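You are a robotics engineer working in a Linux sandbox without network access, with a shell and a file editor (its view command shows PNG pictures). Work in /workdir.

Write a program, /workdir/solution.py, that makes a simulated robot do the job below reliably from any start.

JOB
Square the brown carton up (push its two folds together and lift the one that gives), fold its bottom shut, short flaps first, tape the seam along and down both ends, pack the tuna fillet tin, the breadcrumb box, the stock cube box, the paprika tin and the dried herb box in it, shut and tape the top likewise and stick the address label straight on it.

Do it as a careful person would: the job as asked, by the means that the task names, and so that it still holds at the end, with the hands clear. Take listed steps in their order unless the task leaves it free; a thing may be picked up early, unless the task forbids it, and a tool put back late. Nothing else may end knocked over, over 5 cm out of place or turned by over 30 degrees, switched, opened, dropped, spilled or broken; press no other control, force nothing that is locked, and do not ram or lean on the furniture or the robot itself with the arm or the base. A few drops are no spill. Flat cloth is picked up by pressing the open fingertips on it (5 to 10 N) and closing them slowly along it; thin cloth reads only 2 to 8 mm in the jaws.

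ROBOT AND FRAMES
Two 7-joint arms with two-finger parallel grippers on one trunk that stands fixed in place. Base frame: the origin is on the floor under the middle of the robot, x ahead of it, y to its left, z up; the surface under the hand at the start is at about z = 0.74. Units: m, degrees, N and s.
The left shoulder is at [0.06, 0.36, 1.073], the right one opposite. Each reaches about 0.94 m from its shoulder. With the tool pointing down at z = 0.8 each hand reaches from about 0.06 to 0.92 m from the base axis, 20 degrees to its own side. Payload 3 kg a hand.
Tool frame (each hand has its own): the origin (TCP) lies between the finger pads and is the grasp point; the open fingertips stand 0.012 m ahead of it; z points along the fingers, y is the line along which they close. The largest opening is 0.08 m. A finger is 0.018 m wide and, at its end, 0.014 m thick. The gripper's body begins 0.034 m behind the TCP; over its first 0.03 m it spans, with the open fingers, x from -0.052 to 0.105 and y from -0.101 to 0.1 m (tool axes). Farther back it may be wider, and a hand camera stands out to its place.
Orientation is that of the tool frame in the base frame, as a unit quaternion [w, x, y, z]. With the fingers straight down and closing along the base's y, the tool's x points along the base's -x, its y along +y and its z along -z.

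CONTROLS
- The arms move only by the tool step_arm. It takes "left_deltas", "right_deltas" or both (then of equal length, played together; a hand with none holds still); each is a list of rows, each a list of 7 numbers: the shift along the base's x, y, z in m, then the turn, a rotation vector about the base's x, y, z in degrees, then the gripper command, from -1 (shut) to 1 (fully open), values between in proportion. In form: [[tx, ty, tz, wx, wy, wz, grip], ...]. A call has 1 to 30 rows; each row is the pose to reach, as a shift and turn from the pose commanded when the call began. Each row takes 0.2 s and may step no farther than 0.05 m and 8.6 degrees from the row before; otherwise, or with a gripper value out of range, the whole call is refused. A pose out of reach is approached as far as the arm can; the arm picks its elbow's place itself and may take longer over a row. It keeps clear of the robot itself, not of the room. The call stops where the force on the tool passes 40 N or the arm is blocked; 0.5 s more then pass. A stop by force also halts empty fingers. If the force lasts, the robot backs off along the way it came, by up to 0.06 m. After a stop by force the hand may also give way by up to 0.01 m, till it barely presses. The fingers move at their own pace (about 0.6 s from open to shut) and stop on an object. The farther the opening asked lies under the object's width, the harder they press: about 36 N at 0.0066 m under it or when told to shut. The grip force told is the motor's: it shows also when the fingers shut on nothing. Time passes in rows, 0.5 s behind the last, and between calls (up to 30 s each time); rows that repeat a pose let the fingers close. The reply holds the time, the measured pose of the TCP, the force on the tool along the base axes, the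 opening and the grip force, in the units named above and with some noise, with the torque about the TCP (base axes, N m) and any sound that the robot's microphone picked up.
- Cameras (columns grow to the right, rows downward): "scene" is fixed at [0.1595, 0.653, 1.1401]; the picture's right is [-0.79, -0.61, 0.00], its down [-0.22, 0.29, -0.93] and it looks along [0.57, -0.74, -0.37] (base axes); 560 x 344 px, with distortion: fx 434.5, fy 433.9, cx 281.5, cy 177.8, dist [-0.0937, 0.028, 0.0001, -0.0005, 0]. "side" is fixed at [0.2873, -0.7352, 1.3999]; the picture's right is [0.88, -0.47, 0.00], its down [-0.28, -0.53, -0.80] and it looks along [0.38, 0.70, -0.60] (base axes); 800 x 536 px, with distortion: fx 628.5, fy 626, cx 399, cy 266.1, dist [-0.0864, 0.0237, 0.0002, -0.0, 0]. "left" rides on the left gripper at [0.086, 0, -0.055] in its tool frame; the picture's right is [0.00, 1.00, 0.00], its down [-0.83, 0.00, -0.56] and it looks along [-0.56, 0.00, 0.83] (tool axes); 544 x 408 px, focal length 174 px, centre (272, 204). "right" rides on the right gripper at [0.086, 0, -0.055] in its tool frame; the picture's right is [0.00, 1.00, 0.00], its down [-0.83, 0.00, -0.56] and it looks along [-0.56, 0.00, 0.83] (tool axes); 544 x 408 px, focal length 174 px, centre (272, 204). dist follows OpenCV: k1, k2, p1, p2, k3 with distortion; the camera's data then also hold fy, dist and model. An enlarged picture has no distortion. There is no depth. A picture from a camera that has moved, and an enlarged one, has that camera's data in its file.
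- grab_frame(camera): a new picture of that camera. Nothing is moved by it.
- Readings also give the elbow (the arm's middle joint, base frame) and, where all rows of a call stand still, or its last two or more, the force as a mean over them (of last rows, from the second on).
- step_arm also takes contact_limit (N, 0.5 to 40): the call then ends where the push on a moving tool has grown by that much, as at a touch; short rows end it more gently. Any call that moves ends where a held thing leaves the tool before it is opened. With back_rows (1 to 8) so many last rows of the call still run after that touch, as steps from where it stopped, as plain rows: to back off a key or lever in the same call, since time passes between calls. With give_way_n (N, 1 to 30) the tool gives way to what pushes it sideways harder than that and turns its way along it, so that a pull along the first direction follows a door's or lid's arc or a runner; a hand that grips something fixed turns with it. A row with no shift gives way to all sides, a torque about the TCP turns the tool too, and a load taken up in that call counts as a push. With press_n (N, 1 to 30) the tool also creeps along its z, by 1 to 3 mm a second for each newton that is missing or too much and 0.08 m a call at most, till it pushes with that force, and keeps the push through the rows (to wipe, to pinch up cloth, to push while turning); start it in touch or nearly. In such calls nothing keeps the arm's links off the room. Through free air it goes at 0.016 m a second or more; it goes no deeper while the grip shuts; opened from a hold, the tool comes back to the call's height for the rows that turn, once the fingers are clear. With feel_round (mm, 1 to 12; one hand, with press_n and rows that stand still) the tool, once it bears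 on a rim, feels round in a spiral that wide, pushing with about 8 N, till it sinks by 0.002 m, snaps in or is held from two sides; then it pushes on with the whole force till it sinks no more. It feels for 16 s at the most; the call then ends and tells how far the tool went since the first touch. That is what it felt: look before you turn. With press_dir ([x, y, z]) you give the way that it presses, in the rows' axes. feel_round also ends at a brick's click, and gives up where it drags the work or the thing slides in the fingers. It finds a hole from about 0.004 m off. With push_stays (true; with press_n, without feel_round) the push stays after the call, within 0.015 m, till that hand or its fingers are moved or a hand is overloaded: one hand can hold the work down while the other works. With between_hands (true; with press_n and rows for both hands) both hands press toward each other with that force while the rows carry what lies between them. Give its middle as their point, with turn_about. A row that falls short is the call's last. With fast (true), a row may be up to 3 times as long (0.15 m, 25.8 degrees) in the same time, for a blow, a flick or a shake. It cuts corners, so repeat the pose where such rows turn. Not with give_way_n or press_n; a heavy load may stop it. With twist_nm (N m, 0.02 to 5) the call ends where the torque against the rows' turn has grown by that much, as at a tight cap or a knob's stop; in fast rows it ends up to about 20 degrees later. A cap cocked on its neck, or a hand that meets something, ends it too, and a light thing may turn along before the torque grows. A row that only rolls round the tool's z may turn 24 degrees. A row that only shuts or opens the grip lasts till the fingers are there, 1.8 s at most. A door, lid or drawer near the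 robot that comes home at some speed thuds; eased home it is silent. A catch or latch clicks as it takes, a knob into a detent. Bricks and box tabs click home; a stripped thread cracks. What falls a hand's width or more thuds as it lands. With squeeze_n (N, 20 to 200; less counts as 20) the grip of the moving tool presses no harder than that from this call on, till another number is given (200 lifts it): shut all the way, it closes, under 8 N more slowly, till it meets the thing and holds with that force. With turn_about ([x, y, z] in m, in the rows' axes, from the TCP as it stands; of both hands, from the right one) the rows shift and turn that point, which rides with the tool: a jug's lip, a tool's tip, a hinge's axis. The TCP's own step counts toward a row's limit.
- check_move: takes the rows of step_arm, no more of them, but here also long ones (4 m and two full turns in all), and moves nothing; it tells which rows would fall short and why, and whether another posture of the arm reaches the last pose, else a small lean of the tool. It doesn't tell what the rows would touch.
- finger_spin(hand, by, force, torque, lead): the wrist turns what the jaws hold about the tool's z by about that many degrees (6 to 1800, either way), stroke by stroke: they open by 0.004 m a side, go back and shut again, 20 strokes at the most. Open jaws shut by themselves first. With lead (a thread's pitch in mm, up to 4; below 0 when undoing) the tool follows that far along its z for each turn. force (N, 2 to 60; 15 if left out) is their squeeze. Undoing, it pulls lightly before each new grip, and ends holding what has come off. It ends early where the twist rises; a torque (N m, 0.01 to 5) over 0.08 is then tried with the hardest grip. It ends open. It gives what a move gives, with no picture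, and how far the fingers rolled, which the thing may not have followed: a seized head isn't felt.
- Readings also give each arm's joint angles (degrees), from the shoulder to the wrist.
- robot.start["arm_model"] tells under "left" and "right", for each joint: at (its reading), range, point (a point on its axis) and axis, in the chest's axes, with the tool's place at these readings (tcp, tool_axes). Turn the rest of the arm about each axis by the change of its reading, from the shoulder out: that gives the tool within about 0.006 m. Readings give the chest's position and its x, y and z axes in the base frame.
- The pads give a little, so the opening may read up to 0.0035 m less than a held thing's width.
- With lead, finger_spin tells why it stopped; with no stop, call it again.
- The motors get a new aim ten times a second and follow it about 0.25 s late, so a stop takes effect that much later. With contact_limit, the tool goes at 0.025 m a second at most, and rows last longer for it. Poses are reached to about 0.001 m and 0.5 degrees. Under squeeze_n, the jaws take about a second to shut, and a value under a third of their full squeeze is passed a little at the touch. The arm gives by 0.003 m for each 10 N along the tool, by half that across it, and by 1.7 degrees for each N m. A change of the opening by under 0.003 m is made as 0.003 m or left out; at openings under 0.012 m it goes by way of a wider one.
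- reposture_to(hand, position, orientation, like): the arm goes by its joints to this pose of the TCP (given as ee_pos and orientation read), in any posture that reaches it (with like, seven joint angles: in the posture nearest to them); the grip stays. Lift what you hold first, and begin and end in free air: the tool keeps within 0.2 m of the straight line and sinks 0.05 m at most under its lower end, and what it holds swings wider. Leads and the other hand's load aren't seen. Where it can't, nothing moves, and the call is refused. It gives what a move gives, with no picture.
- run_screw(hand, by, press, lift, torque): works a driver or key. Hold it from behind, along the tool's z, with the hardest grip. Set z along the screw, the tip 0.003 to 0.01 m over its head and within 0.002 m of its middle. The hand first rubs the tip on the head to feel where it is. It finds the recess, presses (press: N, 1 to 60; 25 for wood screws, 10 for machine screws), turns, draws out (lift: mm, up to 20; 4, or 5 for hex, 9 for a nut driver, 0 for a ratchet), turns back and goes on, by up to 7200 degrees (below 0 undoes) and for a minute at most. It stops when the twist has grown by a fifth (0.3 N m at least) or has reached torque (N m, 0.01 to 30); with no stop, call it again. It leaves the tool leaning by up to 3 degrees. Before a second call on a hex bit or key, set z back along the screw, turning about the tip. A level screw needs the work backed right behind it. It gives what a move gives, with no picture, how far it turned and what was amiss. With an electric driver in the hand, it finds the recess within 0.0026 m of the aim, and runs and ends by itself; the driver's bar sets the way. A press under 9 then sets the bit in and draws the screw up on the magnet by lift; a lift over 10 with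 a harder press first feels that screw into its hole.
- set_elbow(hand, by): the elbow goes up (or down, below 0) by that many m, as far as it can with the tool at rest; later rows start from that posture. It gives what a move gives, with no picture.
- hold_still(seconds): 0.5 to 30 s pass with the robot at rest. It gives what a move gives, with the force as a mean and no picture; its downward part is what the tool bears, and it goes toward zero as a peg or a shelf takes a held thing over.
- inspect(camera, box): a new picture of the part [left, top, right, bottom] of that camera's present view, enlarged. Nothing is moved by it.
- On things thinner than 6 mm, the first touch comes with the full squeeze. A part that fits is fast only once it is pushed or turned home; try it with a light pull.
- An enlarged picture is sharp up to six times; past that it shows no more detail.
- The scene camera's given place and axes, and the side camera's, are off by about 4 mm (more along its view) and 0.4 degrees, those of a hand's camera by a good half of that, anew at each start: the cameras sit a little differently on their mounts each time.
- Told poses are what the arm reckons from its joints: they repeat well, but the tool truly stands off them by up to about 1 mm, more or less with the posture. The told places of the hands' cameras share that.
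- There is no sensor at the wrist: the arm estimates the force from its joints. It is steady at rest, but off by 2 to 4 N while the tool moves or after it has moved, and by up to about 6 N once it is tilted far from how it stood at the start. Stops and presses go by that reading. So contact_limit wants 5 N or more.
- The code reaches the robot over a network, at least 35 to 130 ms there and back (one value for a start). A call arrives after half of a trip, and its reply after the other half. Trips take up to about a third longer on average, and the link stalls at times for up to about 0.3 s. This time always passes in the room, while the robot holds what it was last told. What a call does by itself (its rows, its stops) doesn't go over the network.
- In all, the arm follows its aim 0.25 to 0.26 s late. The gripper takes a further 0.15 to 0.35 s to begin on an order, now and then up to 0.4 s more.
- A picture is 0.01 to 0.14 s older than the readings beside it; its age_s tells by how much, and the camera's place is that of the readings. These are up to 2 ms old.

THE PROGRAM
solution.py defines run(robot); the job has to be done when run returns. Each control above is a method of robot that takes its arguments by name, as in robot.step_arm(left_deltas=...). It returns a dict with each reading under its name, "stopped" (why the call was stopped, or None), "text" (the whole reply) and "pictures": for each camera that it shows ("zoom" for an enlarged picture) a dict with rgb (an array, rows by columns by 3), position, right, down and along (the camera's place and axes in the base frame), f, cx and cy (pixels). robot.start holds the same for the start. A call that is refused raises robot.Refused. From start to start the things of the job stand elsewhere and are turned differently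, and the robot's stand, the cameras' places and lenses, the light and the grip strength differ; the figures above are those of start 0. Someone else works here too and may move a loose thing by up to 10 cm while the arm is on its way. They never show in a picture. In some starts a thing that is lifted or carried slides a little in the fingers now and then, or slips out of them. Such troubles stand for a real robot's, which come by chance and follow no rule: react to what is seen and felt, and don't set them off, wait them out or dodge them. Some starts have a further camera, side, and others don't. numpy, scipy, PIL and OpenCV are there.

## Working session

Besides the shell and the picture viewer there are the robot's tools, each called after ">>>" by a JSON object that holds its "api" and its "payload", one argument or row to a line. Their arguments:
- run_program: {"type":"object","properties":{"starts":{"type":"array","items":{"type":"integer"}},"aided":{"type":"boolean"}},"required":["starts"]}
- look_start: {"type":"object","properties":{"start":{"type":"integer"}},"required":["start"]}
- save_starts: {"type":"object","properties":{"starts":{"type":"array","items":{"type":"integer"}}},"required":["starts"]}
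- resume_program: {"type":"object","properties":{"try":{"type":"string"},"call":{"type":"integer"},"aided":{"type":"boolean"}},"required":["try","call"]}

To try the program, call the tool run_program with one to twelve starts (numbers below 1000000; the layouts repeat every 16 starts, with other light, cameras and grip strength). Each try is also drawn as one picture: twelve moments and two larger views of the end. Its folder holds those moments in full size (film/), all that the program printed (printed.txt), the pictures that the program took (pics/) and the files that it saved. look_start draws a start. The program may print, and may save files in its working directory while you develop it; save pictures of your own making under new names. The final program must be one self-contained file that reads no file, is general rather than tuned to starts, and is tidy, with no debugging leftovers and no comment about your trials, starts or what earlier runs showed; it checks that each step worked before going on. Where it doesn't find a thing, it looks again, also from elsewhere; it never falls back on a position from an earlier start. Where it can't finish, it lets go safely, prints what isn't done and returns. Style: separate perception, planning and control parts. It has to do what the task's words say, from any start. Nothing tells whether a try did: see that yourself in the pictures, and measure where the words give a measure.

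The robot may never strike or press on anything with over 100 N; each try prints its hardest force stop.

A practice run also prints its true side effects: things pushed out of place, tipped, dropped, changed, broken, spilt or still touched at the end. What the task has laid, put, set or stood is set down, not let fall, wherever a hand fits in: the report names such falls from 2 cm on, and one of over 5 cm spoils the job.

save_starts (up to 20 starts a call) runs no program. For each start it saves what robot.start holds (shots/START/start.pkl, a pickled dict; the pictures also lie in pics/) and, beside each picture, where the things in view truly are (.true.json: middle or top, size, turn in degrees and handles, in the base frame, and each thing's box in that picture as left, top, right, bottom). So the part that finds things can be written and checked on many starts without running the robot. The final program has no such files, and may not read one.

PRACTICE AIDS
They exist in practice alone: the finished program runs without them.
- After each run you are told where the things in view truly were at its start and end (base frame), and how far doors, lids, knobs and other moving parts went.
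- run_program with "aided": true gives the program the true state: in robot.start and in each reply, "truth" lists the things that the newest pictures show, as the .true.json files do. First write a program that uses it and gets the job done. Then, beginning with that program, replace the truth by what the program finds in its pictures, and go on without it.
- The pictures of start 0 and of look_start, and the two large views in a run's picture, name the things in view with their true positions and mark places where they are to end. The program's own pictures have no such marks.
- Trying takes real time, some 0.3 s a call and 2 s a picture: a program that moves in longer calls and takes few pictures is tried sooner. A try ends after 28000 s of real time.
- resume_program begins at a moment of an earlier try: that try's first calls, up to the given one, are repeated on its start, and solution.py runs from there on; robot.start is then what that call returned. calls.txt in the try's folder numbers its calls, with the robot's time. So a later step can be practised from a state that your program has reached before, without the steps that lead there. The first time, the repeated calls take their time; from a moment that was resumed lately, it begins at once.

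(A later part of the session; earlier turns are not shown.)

>>> {"api": "run_program", "payload": {
  "starts": [109,115,114,118,120,121,122,123]
}}

```text
start 109: the program ran to its end; ended at 1008 s after 480 calls; force stops 0; side effects: none; picture: runs/086_start109/film.png
truly, at the start (base frame, m): brown carton middle [0.752, -0.209, 0.744], turned -93.0 degrees; tuna fillet tin middle [0.575, 0.111, 0.753], turned -83.0 degrees; brown carton inside top [0.713, -0.207, 0.82], turned -93.0 degrees; breadcrumb box middle [0.672, 0.137, 0.756], turned -65.0 degrees; stock cube box middle [0.71, 0.022, 0.752], turned -50.0 degrees; paprika tin middle [0.608, -0.023, 0.755], turned 4.0 degrees; dried herb box middle [0.78, 0.153, 0.753], turned -176.0 degrees; address label middle [0.84, 0.001, 0.815], turned -101.0 degrees; slim hot pepper tuna can middle [0.605, 0.263, 0.768], turned -65.0 degrees; slim sweet corn tuna can middle [0.688, 0.263, 0.768], turned -65.0 degrees; slim sweet corn tuna can middle [0.605, 0.345, 0.768], turned -125.0 degrees; slim sweet pepper tuna can middle [0.688, 0.345, 0.768], turned -45.0 degrees; slim sweet pepper tuna can middle [0.771, 0.263, 0.768], turned -125.0 degrees; brown carton back bottom flap middle [0.661, -0.355, 0.753], turned to 0.0 degrees (shut 90.0, open 0.0); brown carton front bottom flap middle [0.669, -0.205, 0.744], turned to 0.0 degrees (shut 90.0, open 0.0); brown carton left bottom flap middle [0.674, -0.17, 0.75], turned to 0.0 degrees (shut 90.0, open 0.0)
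truly, at the end (base frame, m): brown carton middle [0.639, -0.216, 0.789], turned 1.0 degrees; tuna fillet tin middle [0.693, -0.293, 0.763], turned -180.0 degrees; brown carton inside top [0.64, -0.293, 0.75], turned 1.0 degrees; breadcrumb box middle [0.589, -0.294, 0.766], turned -180.0 degrees; stock cube box middle [0.637, -0.345, 0.759], turned 0.0 degrees; paprika tin middle [0.645, -0.305, 0.793], turned 91.0 degrees; dried herb box middle [0.636, -0.241, 0.758], turned -178.0 degrees; address label middle [0.635, -0.264, 0.837], turned -90.0 degrees; stepped side middle [0.735, 0.51, 0.835], turned 0.0 degrees; stepped side middle [0.735, 0.465, 0.835], turned 0.0 degrees; red tape gun middle [0.779, -0.635, 0.769], turned 9.0 degrees; header sign middle [0.735, 0.42, 0.778], turned -180.0 degrees; red plug middle [0.575, -0.775, 0.746], turned -90.0 degrees; brown carton back top flap middle [0.634, -0.332, 0.835], turned to 90.0 degrees (shut 90.0, open 0.0); panel rest middle [0.735, 0.465, 0.75], turned -90.0 degrees; brown carton back wall middle [0.634, -0.37, 0.789], turned to 87.8 degrees (shut 90.0, open 0.0)
truly, parts that move: brown carton back bottom flap turns from 90 (shut) to 0 (open) degrees: 0 at the start, -87.1 to 90.3 on the way, 90 at the end; brown carton front bottom flap turns from 90 (shut) to 0 (open) degrees: 0 at the start, -89.2 to 90.3 on the way, 90 at the end; brown carton left bottom flap turns from 90 (shut) to 0 (open) degrees: 0 at the start, 0 to 120.1 on the way, 89.7 at the end; brown carton right bottom flap turns from 90 (shut) to 0 (open) degrees: -0 at the start, -0 to 119.4 on the way, 89.7 at the end; brown carton back wall turns from 90 (shut) to 0 (open) degrees: 178 at the start, 45.1 to 178 on the way, 87.8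 at the end; brown carton left wall turns from 90 (shut) to 0 (open) degrees: 2 at the start, 2 to 92.4 on the way, 92.2 at the end; brown carton right wall turns from 90 (shut) to 0 (open) degrees: 2 at the start, 2 to 134.9 on the way, 92.2 at the end; brown carton right top flap turns from 90 (shut) to 0 (open) degrees: -0 at the start, -0 to 121.2 on the way, 90 at the end
[230] Trying again: stopped in row 4 (right hand): the held thing left the tool; the commanded pose is now the measured one.
[480] FINISHED 480

start 115: the program ran to its end; ended at 1124 s after 537 calls; force stops 1, the hardest at 40 N; side effects: none; picture: runs/086_start115/film.png
truly, at the start (base frame, m): brown carton middle [0.683, -0.233, 0.744], turned -100.0 degrees; tuna fillet tin middle [0.588, 0.154, 0.753], turned 34.0 degrees; brown carton inside top [0.644, -0.226, 0.82], turned -100.0 degrees; breadcrumb box middle [0.712, 0.149, 0.756], turned -67.0 degrees; stock cube box middle [0.562, 0.043, 0.752], turned -84.0 degrees; paprika tin middle [0.717, 0.021, 0.755], turned -124.0 degrees; dried herb box middle [0.882, -0.128, 0.754], turned -59.0 degrees; address label middle [0.85, 0.065, 0.815], turned -77.0 degrees; slim hot pepper tuna can middle [0.605, 0.263, 0.768], turned -65.0 degrees; slim sweet corn tuna can middle [0.688, 0.263, 0.768], turned -65.0 degrees; brown carton back bottom flap middle [0.574, -0.366, 0.753], turned to 0.0 degrees (shut 90.0, open 0.0); brown carton front bottom flap middle [0.6, -0.218, 0.744], turned to 0.0 degrees (shut 90.0, open 0.0); slim sweet corn tuna can middle [0.605, 0.345, 0.768], turned -125.0 degrees; brown carton left bottom flap middle [0.61, -0.184, 0.75], turned to 0.0 degrees (shut 90.0, open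 0.0); brown carton right bottom flap middle [0.572, -0.401, 0.746], turned to -0.0 degrees (shut 90.0, open 0.0); slim sweet pepper tuna can middle [0.771, 0.263, 0.768], turned -125.0 degrees
truly, at the end (base frame, m): brown carton middle [0.633, -0.217, 0.791], turned -1.0 degrees; tuna fillet tin middle [0.687, -0.29, 0.763], turned -1.0 degrees; brown carton inside top [0.632, -0.294, 0.751], turned -1.0 degrees; breadcrumb box middle [0.582, -0.291, 0.766], turned -1.0 degrees; stock cube box middle [0.635, -0.343, 0.757], turned 0.0 degrees; paprika tin middle [0.639, -0.302, 0.795], turned -91.0 degrees; dried herb box middle [0.634, -0.242, 0.759], turned -179.0 degrees; address label middle [0.636, -0.262, 0.838], turned -91.0 degrees; stepped side middle [0.735, 0.51, 0.835], turned 0.0 degrees; red tape gun middle [0.764, -0.638, 0.769], turned 18.0 degrees; stepped side middle [0.735, 0.465, 0.835], turned 0.0 degrees; red plug middle [0.575, -0.775, 0.746], turned -90.0 degrees; header sign middle [0.735, 0.42, 0.778], turned -180.0 degrees; brown carton back top flap middle [0.637, -0.333, 0.835], turned to 90.0 degrees (shut 90.0, open 0.0); panel rest middle [0.735, 0.465, 0.75], turned -90.0 degrees; brown carton back wall middle [0.636, -0.371, 0.789], turned to 92.0 degrees (shut 90.0, open 0.0)
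truly, parts that move: brown carton back bottom flap turns from 90 (shut) to 0 (open) degrees: 0 at the start, -87.5 to 90.3 on the way, 89.4 at the end; brown carton front bottom flap turns from 90 (shut) to 0 (open) degrees: 0 at the start, -88.9 to 90.3 on the way, 89.4 at the end; brown carton left bottom flap turns from 90 (shut) to 0 (open) degrees: 0 at the start, 0 to 119.6 on the way, 89.7 at the end; brown carton right bottom flap turns from 90 (shut) to 0 (open) degrees: -0 at the start, -0 to 120.6 on the way, 89.7 at the end; brown carton back wall turns from 90 (shut) to 0 (open) degrees: 178 at the start, 45 to 178 on the way, 92 at the end; brown carton right wall turns from 90 (shut) to 0 (open) degrees: 2 at the start, 2 to 135 on the way, 88 at the end; brown carton left wall turns from 90 (shut) to 0 (open) degrees: 2 at the start, 2 to 88.1 on the way, 88 at the end; brown carton right top flap turns from 90 (shut) to 0 (open) degrees: -0 at the start, -0.4 to 121.1 on the way, 89.9 at the end
[238] Trying again: stopped in row 7 (left hand): the held thing left the tool; the commanded pose is now the measured one.
[275] Trying again: stopped in row 5 (right hand): the held thing left the tool; the commanded pose is now the measured one.
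[297] Trying again: stopped in row 5 (right hand): the held thing left the tool; the commanded pose is now the measured one.
[301] Could not pack the stock cube box: stopped in row 1 (right hand): the force on the tool passed its limit at 40 N (the readings are from after the stop); the commanded pose is now the measured one.
[537] FINISHED 537

start 114: the program ran to its end; ended at 1009 s after 486 calls; force stops 0; side effects: none; picture: runs/086_start114/film.png
truly, at the start (base frame, m): brown carton middle [0.71, -0.24, 0.744], turned -57.0 degrees; tuna fillet tin middle [0.567, 0.155, 0.753], turned 94.0 degrees; brown carton inside top [0.677, -0.262, 0.82], turned -57.0 degrees; breadcrumb box middle [0.68, 0.085, 0.756], turned -113.0 degrees; stock cube box middle [0.661, -0.015, 0.752], turned 171.0 degrees; paprika tin middle [0.803, 0.175, 0.755], turned 84.0 degrees; dried herb box middle [0.556, 0.008, 0.753], turned 7.0 degrees; address label middle [0.785, 0.039, 0.815], turned -101.0 degrees; brown carton left bottom flap middle [0.624, -0.254, 0.75], turned to 0.0 degrees (shut 90.0, open 0.0); brown carton front bottom flap middle [0.639, -0.286, 0.744], turned to 0.0 degrees (shut 90.0, open 0.0); brown carton left wall middle [0.691, -0.211, 0.75], turned to 2.0 degrees (shut 90.0, open 0.0); slim hot pepper tuna can middle [0.605, 0.263, 0.768], turned -65.0 degrees; slim sweet corn tuna can middle [0.688, 0.263, 0.768], turned -65.0 degrees; brown carton back bottom flap middle [0.72, -0.412, 0.753], turned to 0.0 degrees (shut 90.0, open 0.0); brown carton left top flap middle [0.758, -0.168, 0.75], turned to 0.0 degrees (shut 90.0, open 0.0); brown carton front top flap middle [0.78, -0.195, 0.744], turned to 0.0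 degrees (shut 90.0, open 0.0)
truly, at the end (base frame, m): brown carton middle [0.635, -0.219, 0.789], turned 1.0 degrees; tuna fillet tin middle [0.69, -0.295, 0.763], turned 1.0 degrees; brown carton inside top [0.636, -0.295, 0.75], turned 1.0 degrees; breadcrumb box middle [0.581, -0.297, 0.765], turned 1.0 degrees; stock cube box middle [0.636, -0.347, 0.757], turned -179.0 degrees; paprika tin middle [0.641, -0.306, 0.794], turned 91.0 degrees; dried herb box middle [0.634, -0.244, 0.758], turned 1.0 degrees; address label middle [0.638, -0.267, 0.837], turned -89.0 degrees; stepped side middle [0.735, 0.51, 0.835], turned 0.0 degrees; stepped side middle [0.735, 0.465, 0.835], turned 0.0 degrees; red tape gun middle [0.787, -0.628, 0.769], turned 24.0 degrees; red plug middle [0.576, -0.775, 0.746], turned -90.0 degrees; header sign middle [0.735, 0.42, 0.778], turned -180.0 degrees; brown carton back top flap middle [0.634, -0.334, 0.835], turned to 90.0 degrees (shut 90.0, open 0.0); panel rest middle [0.735, 0.465, 0.75], turned -90.0 degrees; brown carton back wall middle [0.634, -0.372, 0.789], turned to 88.9 degrees (shut 90.0, open 0.0)
truly, parts that move: brown carton left bottom flap turns from 90 (shut) to 0 (open) degrees: 0 at the start, 0 to 120.2 on the way, 89.7 at the end; brown carton front bottom flap turns from 90 (shut) to 0 (open) degrees: 0 at the start, -88.7 to 90.3 on the way, 90 at the end; brown carton left wall turns from 90 (shut) to 0 (open) degrees: 2 at the start, 2 to 135 on the way, 91.1 at the end; brown carton back bottom flap turns from 90 (shut) to 0 (open) degrees: 0 at the start, -87.7 to 90.3 on the way, 90 at the end; brown carton left top flap turns from 90 (shut) to 0 (open) degrees: 0 at the start, 0 to 119.6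 on the way, 89.9 at the end; brown carton front top flap turns from 90 (shut) to 0 (open) degrees: 0 at the start, -160.2 to 90.3 on the way, 90.3 at the end; brown carton right bottom flap turns from 90 (shut) to 0 (open) degrees: -0 at the start, -0 to 119.7 on the way, 89.7 at the end; brown carton back wall turns from 90 (shut) to 0 (open) degrees: 178 at the start, 45 to 178 on the way, 88.9 at the end
[486] FINISHED 486

start 118: the program ran to its end; ended at 1078 s after 508 calls; force stops 0; side effects: none; picture: runs/086_start118/film.png
truly, at the start (base frame, m): brown carton middle [0.659, -0.235, 0.744], turned -106.0 degrees; tuna fillet tin middle [0.569, 0.104, 0.753], turned -80.0 degrees; brown carton inside top [0.621, -0.224, 0.82], turned -106.0 degrees; breadcrumb box middle [0.697, 0.166, 0.756], turned -19.0 degrees; stock cube box middle [0.537, -0.009, 0.752], turned -64.0 degrees; paprika tin middle [0.761, -0.068, 0.757], turned -178.0 degrees; dried herb box middle [0.68, 0.047, 0.753], turned 168.0 degrees; address label middle [0.83, 0.069, 0.815], turned -78.0 degrees; brown carton back bottom flap middle [0.538, -0.356, 0.753], turned to 0.0 degrees (shut 90.0, open 0.0); slim sweet corn tuna can middle [0.688, 0.263, 0.768], turned -65.0 degrees; brown carton front bottom flap middle [0.578, -0.212, 0.744], turned to 0.0 degrees (shut 90.0, open 0.0); slim hot pepper tuna can middle [0.605, 0.263, 0.768], turned -65.0 degrees; brown carton left bottom flap middle [0.591, -0.179, 0.75], turned to 0.0 degrees (shut 90.0, open 0.0); brown carton right bottom flap middle [0.532, -0.391, 0.746], turned to -0.0 degrees (shut 90.0, open 0.0); slim sweet pepper tuna can middle [0.771, 0.263, 0.768], turned -125.0 degrees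; brown carton back wall middle [0.619, -0.379, 0.753], turned to 178.0 degrees (shut 90.0, open 0.0)
truly, at the end (base frame, m): brown carton middle [0.634, -0.217, 0.789], turned 1.0 degrees; tuna fillet tin middle [0.689, -0.294, 0.763], turned -179.0 degrees; brown carton inside top [0.636, -0.294, 0.75], turned 1.0 degrees; breadcrumb box middle [0.585, -0.295, 0.766], turned -180.0 degrees; stock cube box middle [0.635, -0.346, 0.757], turned 1.0 degrees; paprika tin middle [0.643, -0.305, 0.793], turned -89.0 degrees; dried herb box middle [0.634, -0.242, 0.758], turned -179.0 degrees; address label middle [0.637, -0.264, 0.837], turned -89.0 degrees; stepped side middle [0.735, 0.51, 0.835], turned 0.0 degrees; red tape gun middle [0.74, -0.617, 0.769], turned 7.0 degrees; stepped side middle [0.735, 0.465, 0.835], turned 0.0 degrees; red plug middle [0.575, -0.775, 0.746], turned -90.0 degrees; header sign middle [0.735, 0.42, 0.778], turned -180.0 degrees; brown carton back top flap middle [0.633, -0.332, 0.835], turned to 90.0 degrees (shut 90.0, open 0.0); panel rest middle [0.735, 0.465, 0.75], turned -90.0 degrees; brown carton back wall middle [0.634, -0.37, 0.789], turned to 88.9 degrees (shut 90.0, open 0.0)
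truly, parts that move: brown carton back bottom flap turns from 90 (shut) to 0 (open) degrees: 0 at the start, -87.1 to 90.3 on the way, 90 at the end; brown carton front bottom flap turns from 90 (shut) to 0 (open) degrees: 0 at the start, -88.2 to 90.3 on the way, 90 at the end; brown carton left bottom flap turns from 90 (shut) to 0 (open) degrees: 0 at the start, 0 to 119 on the way, 89.7 at the end; brown carton right bottom flap turns from 90 (shut) to 0 (open) degrees: -0 at the start, -0 to 119.9 on the way, 89.7 at the end; brown carton back wall turns from 90 (shut) to 0 (open) degrees: 178 at the start, 45 to 178 on the way, 88.9 at the end; brown carton left wall turns from 90 (shut) to 0 (open) degrees: 2 at the start, 2 to 91.3 on the way, 91.1 at the end; brown carton right wall turns from 90 (shut) to 0 (open) degrees: 2 at the start, 2 to 135 on the way, 91.1 at the end; brown carton back top flap turns from 90 (shut) to 0 (open) degrees: 0 at the start, -163.2 to 90.3 on the way, 90 at the end
[508] FINISHED 508

start 120: the program ran to its end; ended at 969 s after 454 calls; force stops 0; side effects: none; picture: runs/086_start120/film.png
truly, at the start (base frame, m): brown carton middle [0.636, -0.11, 0.744], turned -80.0 degrees; tuna fillet tin middle [0.563, 0.253, 0.753], turned -81.0 degrees; brown carton inside top [0.597, -0.117, 0.82], turned -80.0 degrees; breadcrumb box middle [0.673, 0.251, 0.756], turned 54.0 degrees; stock cube box middle [0.57, 0.125, 0.752], turned -85.0 degrees; paprika tin middle [0.658, 0.085, 0.755], turned -112.0 degrees; dried herb box middle [0.812, 0.249, 0.753], turned 90.0 degrees; address label middle [0.833, 0.127, 0.815], turned -109.0 degrees; slim hot pepper tuna can middle [0.605, 0.363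, 0.768], turned -65.0 degrees; slim sweet corn tuna can middle [0.605, 0.445, 0.768], turned -125.0 degrees; slim sweet corn tuna can middle [0.688, 0.363, 0.768], turned -65.0 degrees; brown carton back bottom flap middle [0.578, -0.272, 0.753], turned to 0.0 degrees (shut 90.0, open 0.0); brown carton front bottom flap middle [0.553, -0.124, 0.744], turned to 0.0 degrees (shut 90.0, open 0.0); brown carton left bottom flap middle [0.551, -0.089, 0.75], turned to 0.0 degrees (shut 90.0, open 0.0); brown carton back wall middle [0.661, -0.258, 0.753], turned to 178.0 degrees (shut 90.0, open 0.0); slim sweet pepper tuna can middle [0.688, 0.445, 0.768], turned -45.0 degrees
truly, at the end (base frame, m): brown carton middle [0.634, -0.118, 0.789], turned 1.0 degrees; tuna fillet tin middle [0.687, -0.195, 0.763], turned -179.0 degrees; brown carton inside top [0.636, -0.194, 0.75], turned 1.0 degrees; breadcrumb box middle [0.577, -0.196, 0.765], turned -179.0 degrees; stock cube box middle [0.634, -0.249, 0.757], turned -179.0 degrees; paprika tin middle [0.637, -0.204, 0.794], turned -89.0 degrees; dried herb box middle [0.632, -0.145, 0.758], turned -179.0 degrees; address label middle [0.635, -0.165, 0.837], turned -89.0 degrees; stepped side middle [0.735, 0.61, 0.835], turned 0.0 degrees; stepped side middle [0.735, 0.565, 0.835], turned 0.0 degrees; header sign middle [0.735, 0.52, 0.778], turned -180.0 degrees; red plug middle [0.576, -0.675, 0.746], turned -90.0 degrees; video lamp middle [0.815, -0.735, 0.842], turned -90.0 degrees; panel rest middle [0.735, 0.565, 0.75], turned -90.0 degrees; slim sweet corn tuna can middle [0.605, 0.445, 0.768], turned -125.0 degrees; slim sweet pepper tuna can middle [0.688, 0.445, 0.768], turned -45.0 degrees
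truly, parts that move: brown carton back bottom flap turns from 90 (shut) to 0 (open) degrees: 0 at the start, -87 to 90.3 on the way, 90 at the end; brown carton front bottom flap turns from 90 (shut) to 0 (open) degrees: 0 at the start, -89.4 to 90.3 on the way, 90 at the end; brown carton left bottom flap turns from 90 (shut) to 0 (open) degrees: 0 at the start, 0 to 119.1 on the way, 89.7 at the end; brown carton back wall turns from 90 (shut) to 0 (open) degrees: 178 at the start, 45 to 178 on the way, 88.7 at the end; brown carton right bottom flap turns from 90 (shut) to 0 (open) degrees: -0 at the start, -0 to 120.3 on the way, 89.7 at the end; brown carton right wall turns from 90 (shut) to 0 (open) degrees: 2 at the start, 2 to 135 on the way, 91.3 at the end; brown carton back top flap turns from 90 (shut) to 0 (open) degrees: 0 at the start, -163.1 to 90.3 on the way, 90 at the end; brown carton right top flap turns from 90 (shut) to 0 (open) degrees: -0 at the start, -0 to 118.8 on the way, 89.9 at the end
[454] FINISHED 454

start 121: the program ran to its end; ended at 1044 s after 503 calls; force stops 0; side effects: none; picture: runs/086_start121/film.png
truly, at the start (base frame, m): brown carton middle [0.653, -0.238, 0.744], turned -65.0 degrees; tuna fillet tin middle [0.6, 0.126, 0.753], turned -72.0 degrees; brown carton inside top [0.617, -0.254, 0.82], turned -65.0 degrees; breadcrumb box middle [0.714, 0.103, 0.756], turned -109.0 degrees; stock cube box middle [0.562, 0.006, 0.752], turned 157.0 degrees; paprika tin middle [0.642, -0.015, 0.755], turned -99.0 degrees; dried herb box middle [0.723, -0.014, 0.753], turned 32.0 degrees; address label middle [0.858, 0.052, 0.815], turned -102.0 degrees; brown carton left bottom flap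 middle [0.565, -0.239, 0.75], turned to 0.0 degrees (shut 90.0, open 0.0); slim hot pepper tuna can middle [0.605, 0.263, 0.768], turned -65.0 degrees; brown carton front bottom flap middle [0.577, -0.273, 0.744], turned to 0.0 degrees (shut 90.0, open 0.0); slim sweet corn tuna can middle [0.688, 0.263, 0.768], turned -65.0 degrees; slim sweet corn tuna can middle [0.605, 0.345, 0.768], turned -125.0 degrees; brown carton left wall middle [0.638, -0.206, 0.75], turned to 2.0 degrees (shut 90.0, open 0.0); brown carton back bottom flap middle [0.639, -0.409, 0.753], turned to 0.0 degrees (shut 90.0, open 0.0); slim sweet pepper tuna can middle [0.771, 0.263, 0.768], turned -125.0 degrees
truly, at the end (base frame, m): brown carton middle [0.637, -0.212, 0.789], turned 1.0 degrees; tuna fillet tin middle [0.691, -0.289, 0.763], turned -179.0 degrees; brown carton inside top [0.638, -0.289, 0.75], turned 1.0 degrees; breadcrumb box middle [0.59, -0.29, 0.766], turned 0.0 degrees; stock cube box middle [0.639, -0.341, 0.757], turned -178.0 degrees; paprika tin middle [0.644, -0.299, 0.793], turned -90.0 degrees; dried herb box middle [0.637, -0.24, 0.758], turned 1.0 degrees; address label middle [0.637, -0.261, 0.837], turned -89.0 degrees; stepped side middle [0.735, 0.51, 0.835], turned 0.0 degrees; stepped side middle [0.735, 0.465, 0.835], turned 0.0 degrees; red tape gun middle [0.78, -0.61, 0.769], turned 12.0 degrees; red plug middle [0.576, -0.775, 0.746], turned -90.0 degrees; header sign middle [0.735, 0.42, 0.778], turned -180.0 degrees; panel rest middle [0.735, 0.465, 0.75], turned -90.0 degrees; brown carton back top flap middle [0.637, -0.328, 0.835], turned to 90.0 degrees (shut 90.0, open 0.0); brown carton back wall middle [0.638, -0.366, 0.789], turned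 to 89.3 degrees (shut 90.0, open 0.0)
truly, parts that move: brown carton left bottom flap turns from 90 (shut) to 0 (open) degrees: 0 at the start, 0 to 121.6 on the way, 89.7 at the end; brown carton front bottom flap turns from 90 (shut) to 0 (open) degrees: 0 at the start, -88.5 to 90.3 on the way, 90 at the end; brown carton left wall turns from 90 (shut) to 0 (open) degrees: 2 at the start, 2 to 90.9 on the way, 90.7 at the end; brown carton back bottom flap turns from 90 (shut) to 0 (open) degrees: 0 at the start, -88.1 to 90.3 on the way, 90 at the end; brown carton back wall turns from 90 (shut) to 0 (open) degrees: 178 at the start, 45 to 178 on the way, 89.3 at the end; brown carton right bottom flap turns from 90 (shut) to 0 (open) degrees: -0 at the start, -0 to 120.5 on the way, 89.7 at the end; brown carton left top flap turns from 90 (shut) to 0 (open) degrees: 0 at the start, 0 to 120.2 on the way, 90 at the end; brown carton right wall turns from 90 (shut) to 0 (open) degrees: 2 at the start, 2 to 135 on the way, 90.7 at the end
[503] FINISHED 503

start 122: the program ran to its end; ended at 1096 s after 507 calls; force stops 0; side effects: none; picture: runs/086_start122/film.png
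truly, at the start (base frame, m): brown carton middle [0.698, -0.211, 0.744], turned -55.0 degrees; tuna fillet tin middle [0.602, 0.141, 0.753], turned 106.0 degrees; brown carton inside top [0.666, -0.234, 0.82], turned -55.0 degrees; breadcrumb box middle [0.802, 0.145, 0.756], turned 141.0 degrees; stock cube box middle [0.558, 0.019, 0.752], turned -132.0 degrees; paprika tin middle [0.643, 0.001, 0.755], turned -112.0 degrees; dried herb box middle [0.756, -0.004, 0.753], turned -99.0 degrees; address label middle [0.864, 0.003, 0.815], turned -104.0 degrees; slim hot pepper tuna can middle [0.605, 0.263, 0.768], turned -65.0 degrees; slim sweet corn tuna can middle [0.688, 0.263, 0.768], turned -65.0 degrees; slim sweet corn tuna can middle [0.605, 0.345, 0.768], turned -125.0 degrees; slim sweet pepper tuna can middle [0.688, 0.345, 0.768], turned -45.0 degrees; slim sweet pepper tuna can middle [0.771, 0.263, 0.768], turned -125.0 degrees; brown carton left bottom flap middle [0.612, -0.228, 0.75], turned to 0.0 degrees (shut 90.0, open 0.0); brown carton front bottom flap middle [0.63, -0.259, 0.744], turned to 0.1 degrees (shut 90.0, open 0.0); slim hot pepper tuna can middle [0.771, 0.345, 0.768], turned -45.0 degrees
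truly, at the end (base frame, m): brown carton middle [0.632, -0.209, 0.789], turned 0.0 degrees; tuna fillet tin middle [0.685, -0.285, 0.763], turned 0.0 degrees; brown carton inside top [0.633, -0.286, 0.75], turned 0.0 degrees; breadcrumb box middle [0.582, -0.284, 0.766], turned 0.0 degrees; stock cube box middle [0.632, -0.336, 0.757], turned 179.0 degrees; paprika tin middle [0.639, -0.297, 0.793], turned -90.0 degrees; dried herb box middle [0.631, -0.234, 0.758], turned -1.0 degrees; address label middle [0.638, -0.256, 0.837], turned -89.0 degrees; stepped side middle [0.735, 0.51, 0.835], turned 0.0 degrees; red tape gun middle [0.763, -0.622, 0.769], turned 4.0 degrees; stepped side middle [0.735, 0.465, 0.835], turned 0.0 degrees; red plug middle [0.575, -0.775, 0.746], turned -90.0 degrees; header sign middle [0.735, 0.42, 0.778], turned -180.0 degrees; panel rest middle [0.735, 0.465, 0.75], turned -90.0 degrees; brown carton back top flap middle [0.631, -0.325, 0.835], turned to 90.0 degrees (shut 90.0, open 0.0); brown carton back wall middle [0.631, -0.363, 0.789], turned to 89.2 degrees (shut 90.0, open 0.0)
truly, parts that move: brown carton left bottom flap turns from 90 (shut) to 0 (open) degrees: 0 at the start, 0 to 120.2 on the way, 89.7 at the end; brown carton front bottom flap turns from 90 (shut) to 0 (open) degrees: 0.1 at the start, -87.7 to 90.3 on the way, 90 at the end; brown carton back bottom flap turns from 90 (shut) to 0 (open) degrees: 0 at the start, -87.3 to 90.3 on the way, 90 at the end; brown carton left wall turns from 90 (shut) to 0 (open) degrees: 2 at the start, 2 to 135 on the way, 90.8 at the end; brown carton left top flap turns from 90 (shut) to 0 (open) degrees: 0 at the start, 0 to 119.5 on the way, 89.9 at the end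; brown carton right bottom flap turns from 90 (shut) to 0 (open) degrees: -0 at the start, -0 to 120.4 on the way, 89.7 at the end; brown carton front top flap turns from 90 (shut) to 0 (open) degrees: 0 at the start, -161.2 to 90.3 on the way, 90.3 at the end; brown carton back wall turns from 90 (shut) to 0 (open) degrees: 178 at the start, 45 to 178 on the way, 89.2 at the end
[108] Trying again: stopped in row 5 (right hand): the held thing left the tool; the commanded pose is now the measured one.
[318] Trying again: stopped in row 25 (left hand): the held thing left the tool; the commanded pose is now the measured one.
[337] Trying again: stopped in row 11 (left hand): the held thing left the tool; the commanded pose is now the measured one.
[507] FINISHED 507

start 123: the program ran to its end; ended at 1106 s after 515 calls; force stops 0; side effects: none; picture: runs/086_start123/film.png
truly, at the start (base frame, m): brown carton middle [0.675, -0.288, 0.744], turned -69.0 degrees; tuna fillet tin middle [0.668, 0.066, 0.753], turned -104.0 degrees; brown carton inside top [0.638, -0.302, 0.82], turned -69.0 degrees; breadcrumb box middle [0.868, 0.083, 0.756], turned -29.0 degrees; stock cube box middle [0.564, -0.014, 0.752], turned -113.0 degrees; paprika tin middle [0.662, -0.07, 0.755], turned -114.0 degrees; dried herb box middle [0.753, -0.055, 0.753], turned -115.0 degrees; address label middle [0.842, -0.043, 0.815], turned -90.0 degrees; brown carton left bottom flap middle [0.588, -0.283, 0.75], turned to 0.0 degrees (shut 90.0, open 0.0); brown carton front bottom flap middle [0.597, -0.318, 0.744], turned to 0.0 degrees (shut 90.0, open 0.0); brown carton left wall middle [0.662, -0.255, 0.75], turned to 2.0 degrees (shut 90.0, open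 0.0); brown carton back bottom flap middle [0.65, -0.458, 0.753], turned to 0.0 degrees (shut 90.0, open 0.0); brown carton left top flap middle [0.737, -0.226, 0.75], turned to 0.0 degrees (shut 90.0, open 0.0); brown carton right bottom flap middle [0.667, -0.489, 0.746], turned to -0.0 degrees (shut 90.0, open 0.0); slim sweet corn tuna can middle [0.605, 0.295, 0.768], turned -125.0 degrees; brown carton front top flap middle [0.753, -0.257, 0.744], turned to 0.0 degrees (shut 90.0, open 0.0)
truly, at the end (base frame, m): brown carton middle [0.636, -0.235, 0.789], turned 0.0 degrees; tuna fillet tin middle [0.69, -0.313, 0.763], turned -180.0 degrees; brown carton inside top [0.636, -0.312, 0.75], turned 0.0 degrees; breadcrumb box middle [0.58, -0.313, 0.765], turned -180.0 degrees; stock cube box middle [0.636, -0.365, 0.757], turned 180.0 degrees; paprika tin middle [0.64, -0.323, 0.794], turned -90.0 degrees; dried herb box middle [0.636, -0.262, 0.758], turned -179.0 degrees; address label middle [0.636, -0.283, 0.837], turned -90.0 degrees; red tape gun middle [0.77, -0.669, 0.769], turned 18.0 degrees; stepped side middle [0.735, 0.46, 0.835], turned 0.0 degrees; brown carton back top flap middle [0.637, -0.351, 0.835], turned to 90.0 degrees (shut 90.0, open 0.0); brown carton back wall middle [0.637, -0.389, 0.789], turned to 90.1 degrees (shut 90.0, open 0.0); stepped side middle [0.735, 0.415, 0.835], turned 0.0 degrees; red plug middle [0.576, -0.825, 0.746], turned -90.0 degrees; panel rest middle [0.735, 0.415, 0.75], turned -90.0 degrees; brown carton right top flap middle [0.71, -0.311, 0.831], turned to 89.9 degrees (shut 90.0, open 0.0)
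truly, parts that move: brown carton left bottom flap turns from 90 (shut) to 0 (open) degrees: 0 at the start, 0 to 119.9 on the way, 89.7 at the end; brown carton front bottom flap turns from 90 (shut) to 0 (open) degrees: 0 at the start, -88 to 90.3 on the way, 90 at the end; brown carton left wall turns from 90 (shut) to 0 (open) degrees: 2 at the start, 2 to 90 on the way, 89.9 at the end; brown carton back bottom flap turns from 90 (shut) to 0 (open) degrees: 0 at the start, -87.9 to 90.3 on the way, 90 at the end; brown carton left top flap turns from 90 (shut) to 0 (open) degrees: 0 at the start, 0 to 120.6 on the way, 89.9 at the end; brown carton right bottom flap turns from 90 (shut) to 0 (open) degrees: -0 at the start, -0 to 121 on the way, 89.7 at the end; brown carton front top flap turns from 90 (shut) to 0 (open) degrees: 0 at the start, -163 to 90.3 on the way, 90.2 at the end; brown carton back wall turns from 90 (shut) to 0 (open) degrees: 178 at the start, 45 to 178 on the way, 90.1 at the end
[515] FINISHED 515
```

```bash
cd /workdir; cat dev/pr.sh; dev/pr.sh 086_start115 265 325 220
```

```text
#!/bin/bash
# pr.sh run_dir_prefix from to [width] [q]: compact log lines
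awk -v a=$2 -v b=$3 '{ if (match($0,/\[[0-9]+\]/)) n=substr($0,RSTART+1,RLENGTH-2)+0; if (n>=a && n<=b) print }' /workdir/runs/$1/log.txt | sed -E 's/ +/ /g; s/\[ /[/g; s/([^0-9])0\./\1./g' | ( [ -z "$5" ] && sed -E 's/ q[-0-9,]+//g' || cat ) | cut -c1-${4:-200}
 [265] approach R p[.64 -.62 1.08] F[0 0 -1] o62 g0 
 [266] approach R p[.64 -.62 1.08] F[-1 0 1] o62 g0 
 [267] search L p[.68 .069 1.05 ] F[-2 0 1] o80 g0 
 [269] look_closely L p[.64 .62 1.079] F[2 1 0] o80 g0 
 [270] look_closely R p[.562 .043 .873] F[1 -1 0] o80 g0 
 [272] pick R p[.56 .043 .813] F[-1 0 0] o80 g0 
 [273] pick R p[.561 .043 .763] F[0 0 -1] o80 g0 
 [274] pick R p[.56 .043 .763] F[0 0 -2] o67 g42 
 [275] pick R p[.56 .043 .843] F[0 1 -1] o57 g0 stopped in row 5 (right hand): the held thing left the tool; the commanded pose is now the
Trying again: stopped in row 5 (right hand): the held thing left the tool; the commanded pose is now the measured one.
 [276] put R p[.561 .043 .9 ] F[0 0 -1] o0 g33 
 [277] put R p[.56 .043 .778] F[-1 0 -1] o0 g32 
 [278] put R p[.56 .043 .776] F[-1 -1 0] o0 g32 stopped in row 3 (right hand): the force on the tool changed by as much as was asked; the 
 [279] put R p[.56 .043 .776] F[0 0 0] o79 g0 
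 [280] put R p[.56 .042 .873] F[-1 -1 -1] o79 g0 
 [281] locate L p[.64 -.123 1.11 ] F[-2 2 0] o80 g0 R p[.639 -.462 1.111] F[0 0 -1] o79 g0 
 [284] locate L p[.639 -.023 1.109] F[0 1 3] o80 g0 
 LOCATE [284] seen (.6393,-.2918) yaw -.4 skew 92.0 flaps [0 -85 0 -83] s.78 | true None
 [285] shows_inside L p[.64 .62 1.08] F[1 0 2] o80 g0 
 [286] shows_inside R p[.714 -.291 .957] F[0 0 0] o79 g0 
 lies_in [287] False
 [288] approach R p[.64 -.62 1.08] F[1 0 -1] o79 g0 
 [289] search L p[.681 .069 1.049] F[0 2 0] o80 g0 
 [291] look_closely L p[.64 .62 1.08] F[1 1 2] o80 g0 
 [292] look_closely R p[.562 .046 .873] F[2 0 1] o79 g0 
 [294] pick R p[.561 .046 .813] F[0 0 0] o79 g0 
 [295] pick R p[.561 .045 .763] F[-1 0 1] o79 g0 
 [296] pick R p[.561 .045 .763] F[-1 0 0] o67 g42 
 [297] pick R p[.56 .045 .827] F[0 0 0] o57 g0 stopped in row 5 (right hand): the held thing left the tool; the commanded pose is now the
Trying again: stopped in row 5 (right hand): the held thing left the tool; the commanded pose is now the measured one.
 [298] put R p[.56 .045 .9 ] F[0 0 0] o0 g33 
 [299] put R p[.56 .045 .777] F[0 0 0] o0 g32 
 [300] put R p[.56 .045 .776] F[0 0 1] o0 g32 stopped in row 3 (right hand): the force on the tool changed by as much as was asked; the 
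 [301] put R p[.56 .045 .776] F[1 0 0] o69 g0 stopped in row 1 (right hand): the force on the tool passed its limit at 40 N (the reading
Could not pack the stock cube box: stopped in row 1 (right hand): the force on the tool passed its limit at 40 N (the readings are from after the stop); the commanded pose is now the measured one.
 [302] let_go R p[.561 .045 .876] F[0 -1 -1] o78 g0 
 [303] let_go R p[.639 -.62 1.08 ] F[1 0 0] o78 g0 
 [304] locate L p[.639 -.122 1.11 ] F[1 1 -1] o80 g0 R p[.64 -.462 1.11 ] F[-1 -1 -1] o78 g0 
 [307] locate L p[.638 -.022 1.11 ] F[0 -1 0] o80 g0 
 LOCATE [307] seen (.6393,-.2919) yaw -.3 skew 91.9 flaps [0 -85 -1 -84] s.37 | true None
 [308] approach R p[.641 -.62 1.08 ] F[0 1 -2] o78 g0 
 [309] search L p[.68 .07 1.049] F[1 1 2] o80 g0 
 [311] look_closely L p[.639 .62 1.08 ] F[-1 1 0] o80 g0 
 [312] look_closely R p[.562 .05 .874] F[0 1 -1] o78 g0 
 [314] pick R p[.562 .05 .813] F[0 -1 -2] o78 g0 
 [315] pick R p[.562 .051 .763] F[-1 -1 -1] o78 g0 
 [316] pick R p[.562 .051 .763] F[-1 -1 -1] o67 g42 
 [317] pick R p[.562 .049 .843] F[0 -1 -2] o67 g42 
 [318] put R p[.64 -.183 .899] F[0 0 -2] o67 g42 
 [319] put R p[.64 -.343 .88 ] F[0 -2 -2] o67 g42 
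 [320] put R p[.639 -.343 .804] F[0 0 0] o67 g42 
 [321] put R p[.64 -.343 .805] F[0 0 0] o78 g0 
 [322] put R p[.639 -.344 .914] F[-1 0 1] o78 g0 
 [323] shows_inside R p[.64 -.217 .956] F[0 0 -1] o78 g0 
 lies_in [324] True
== 10 pack the paprika tin [324] t=669.0 real 932
 [325] approach R p[.64 -.621 1.08 ] F[0 1 -1] o78 g0 
```

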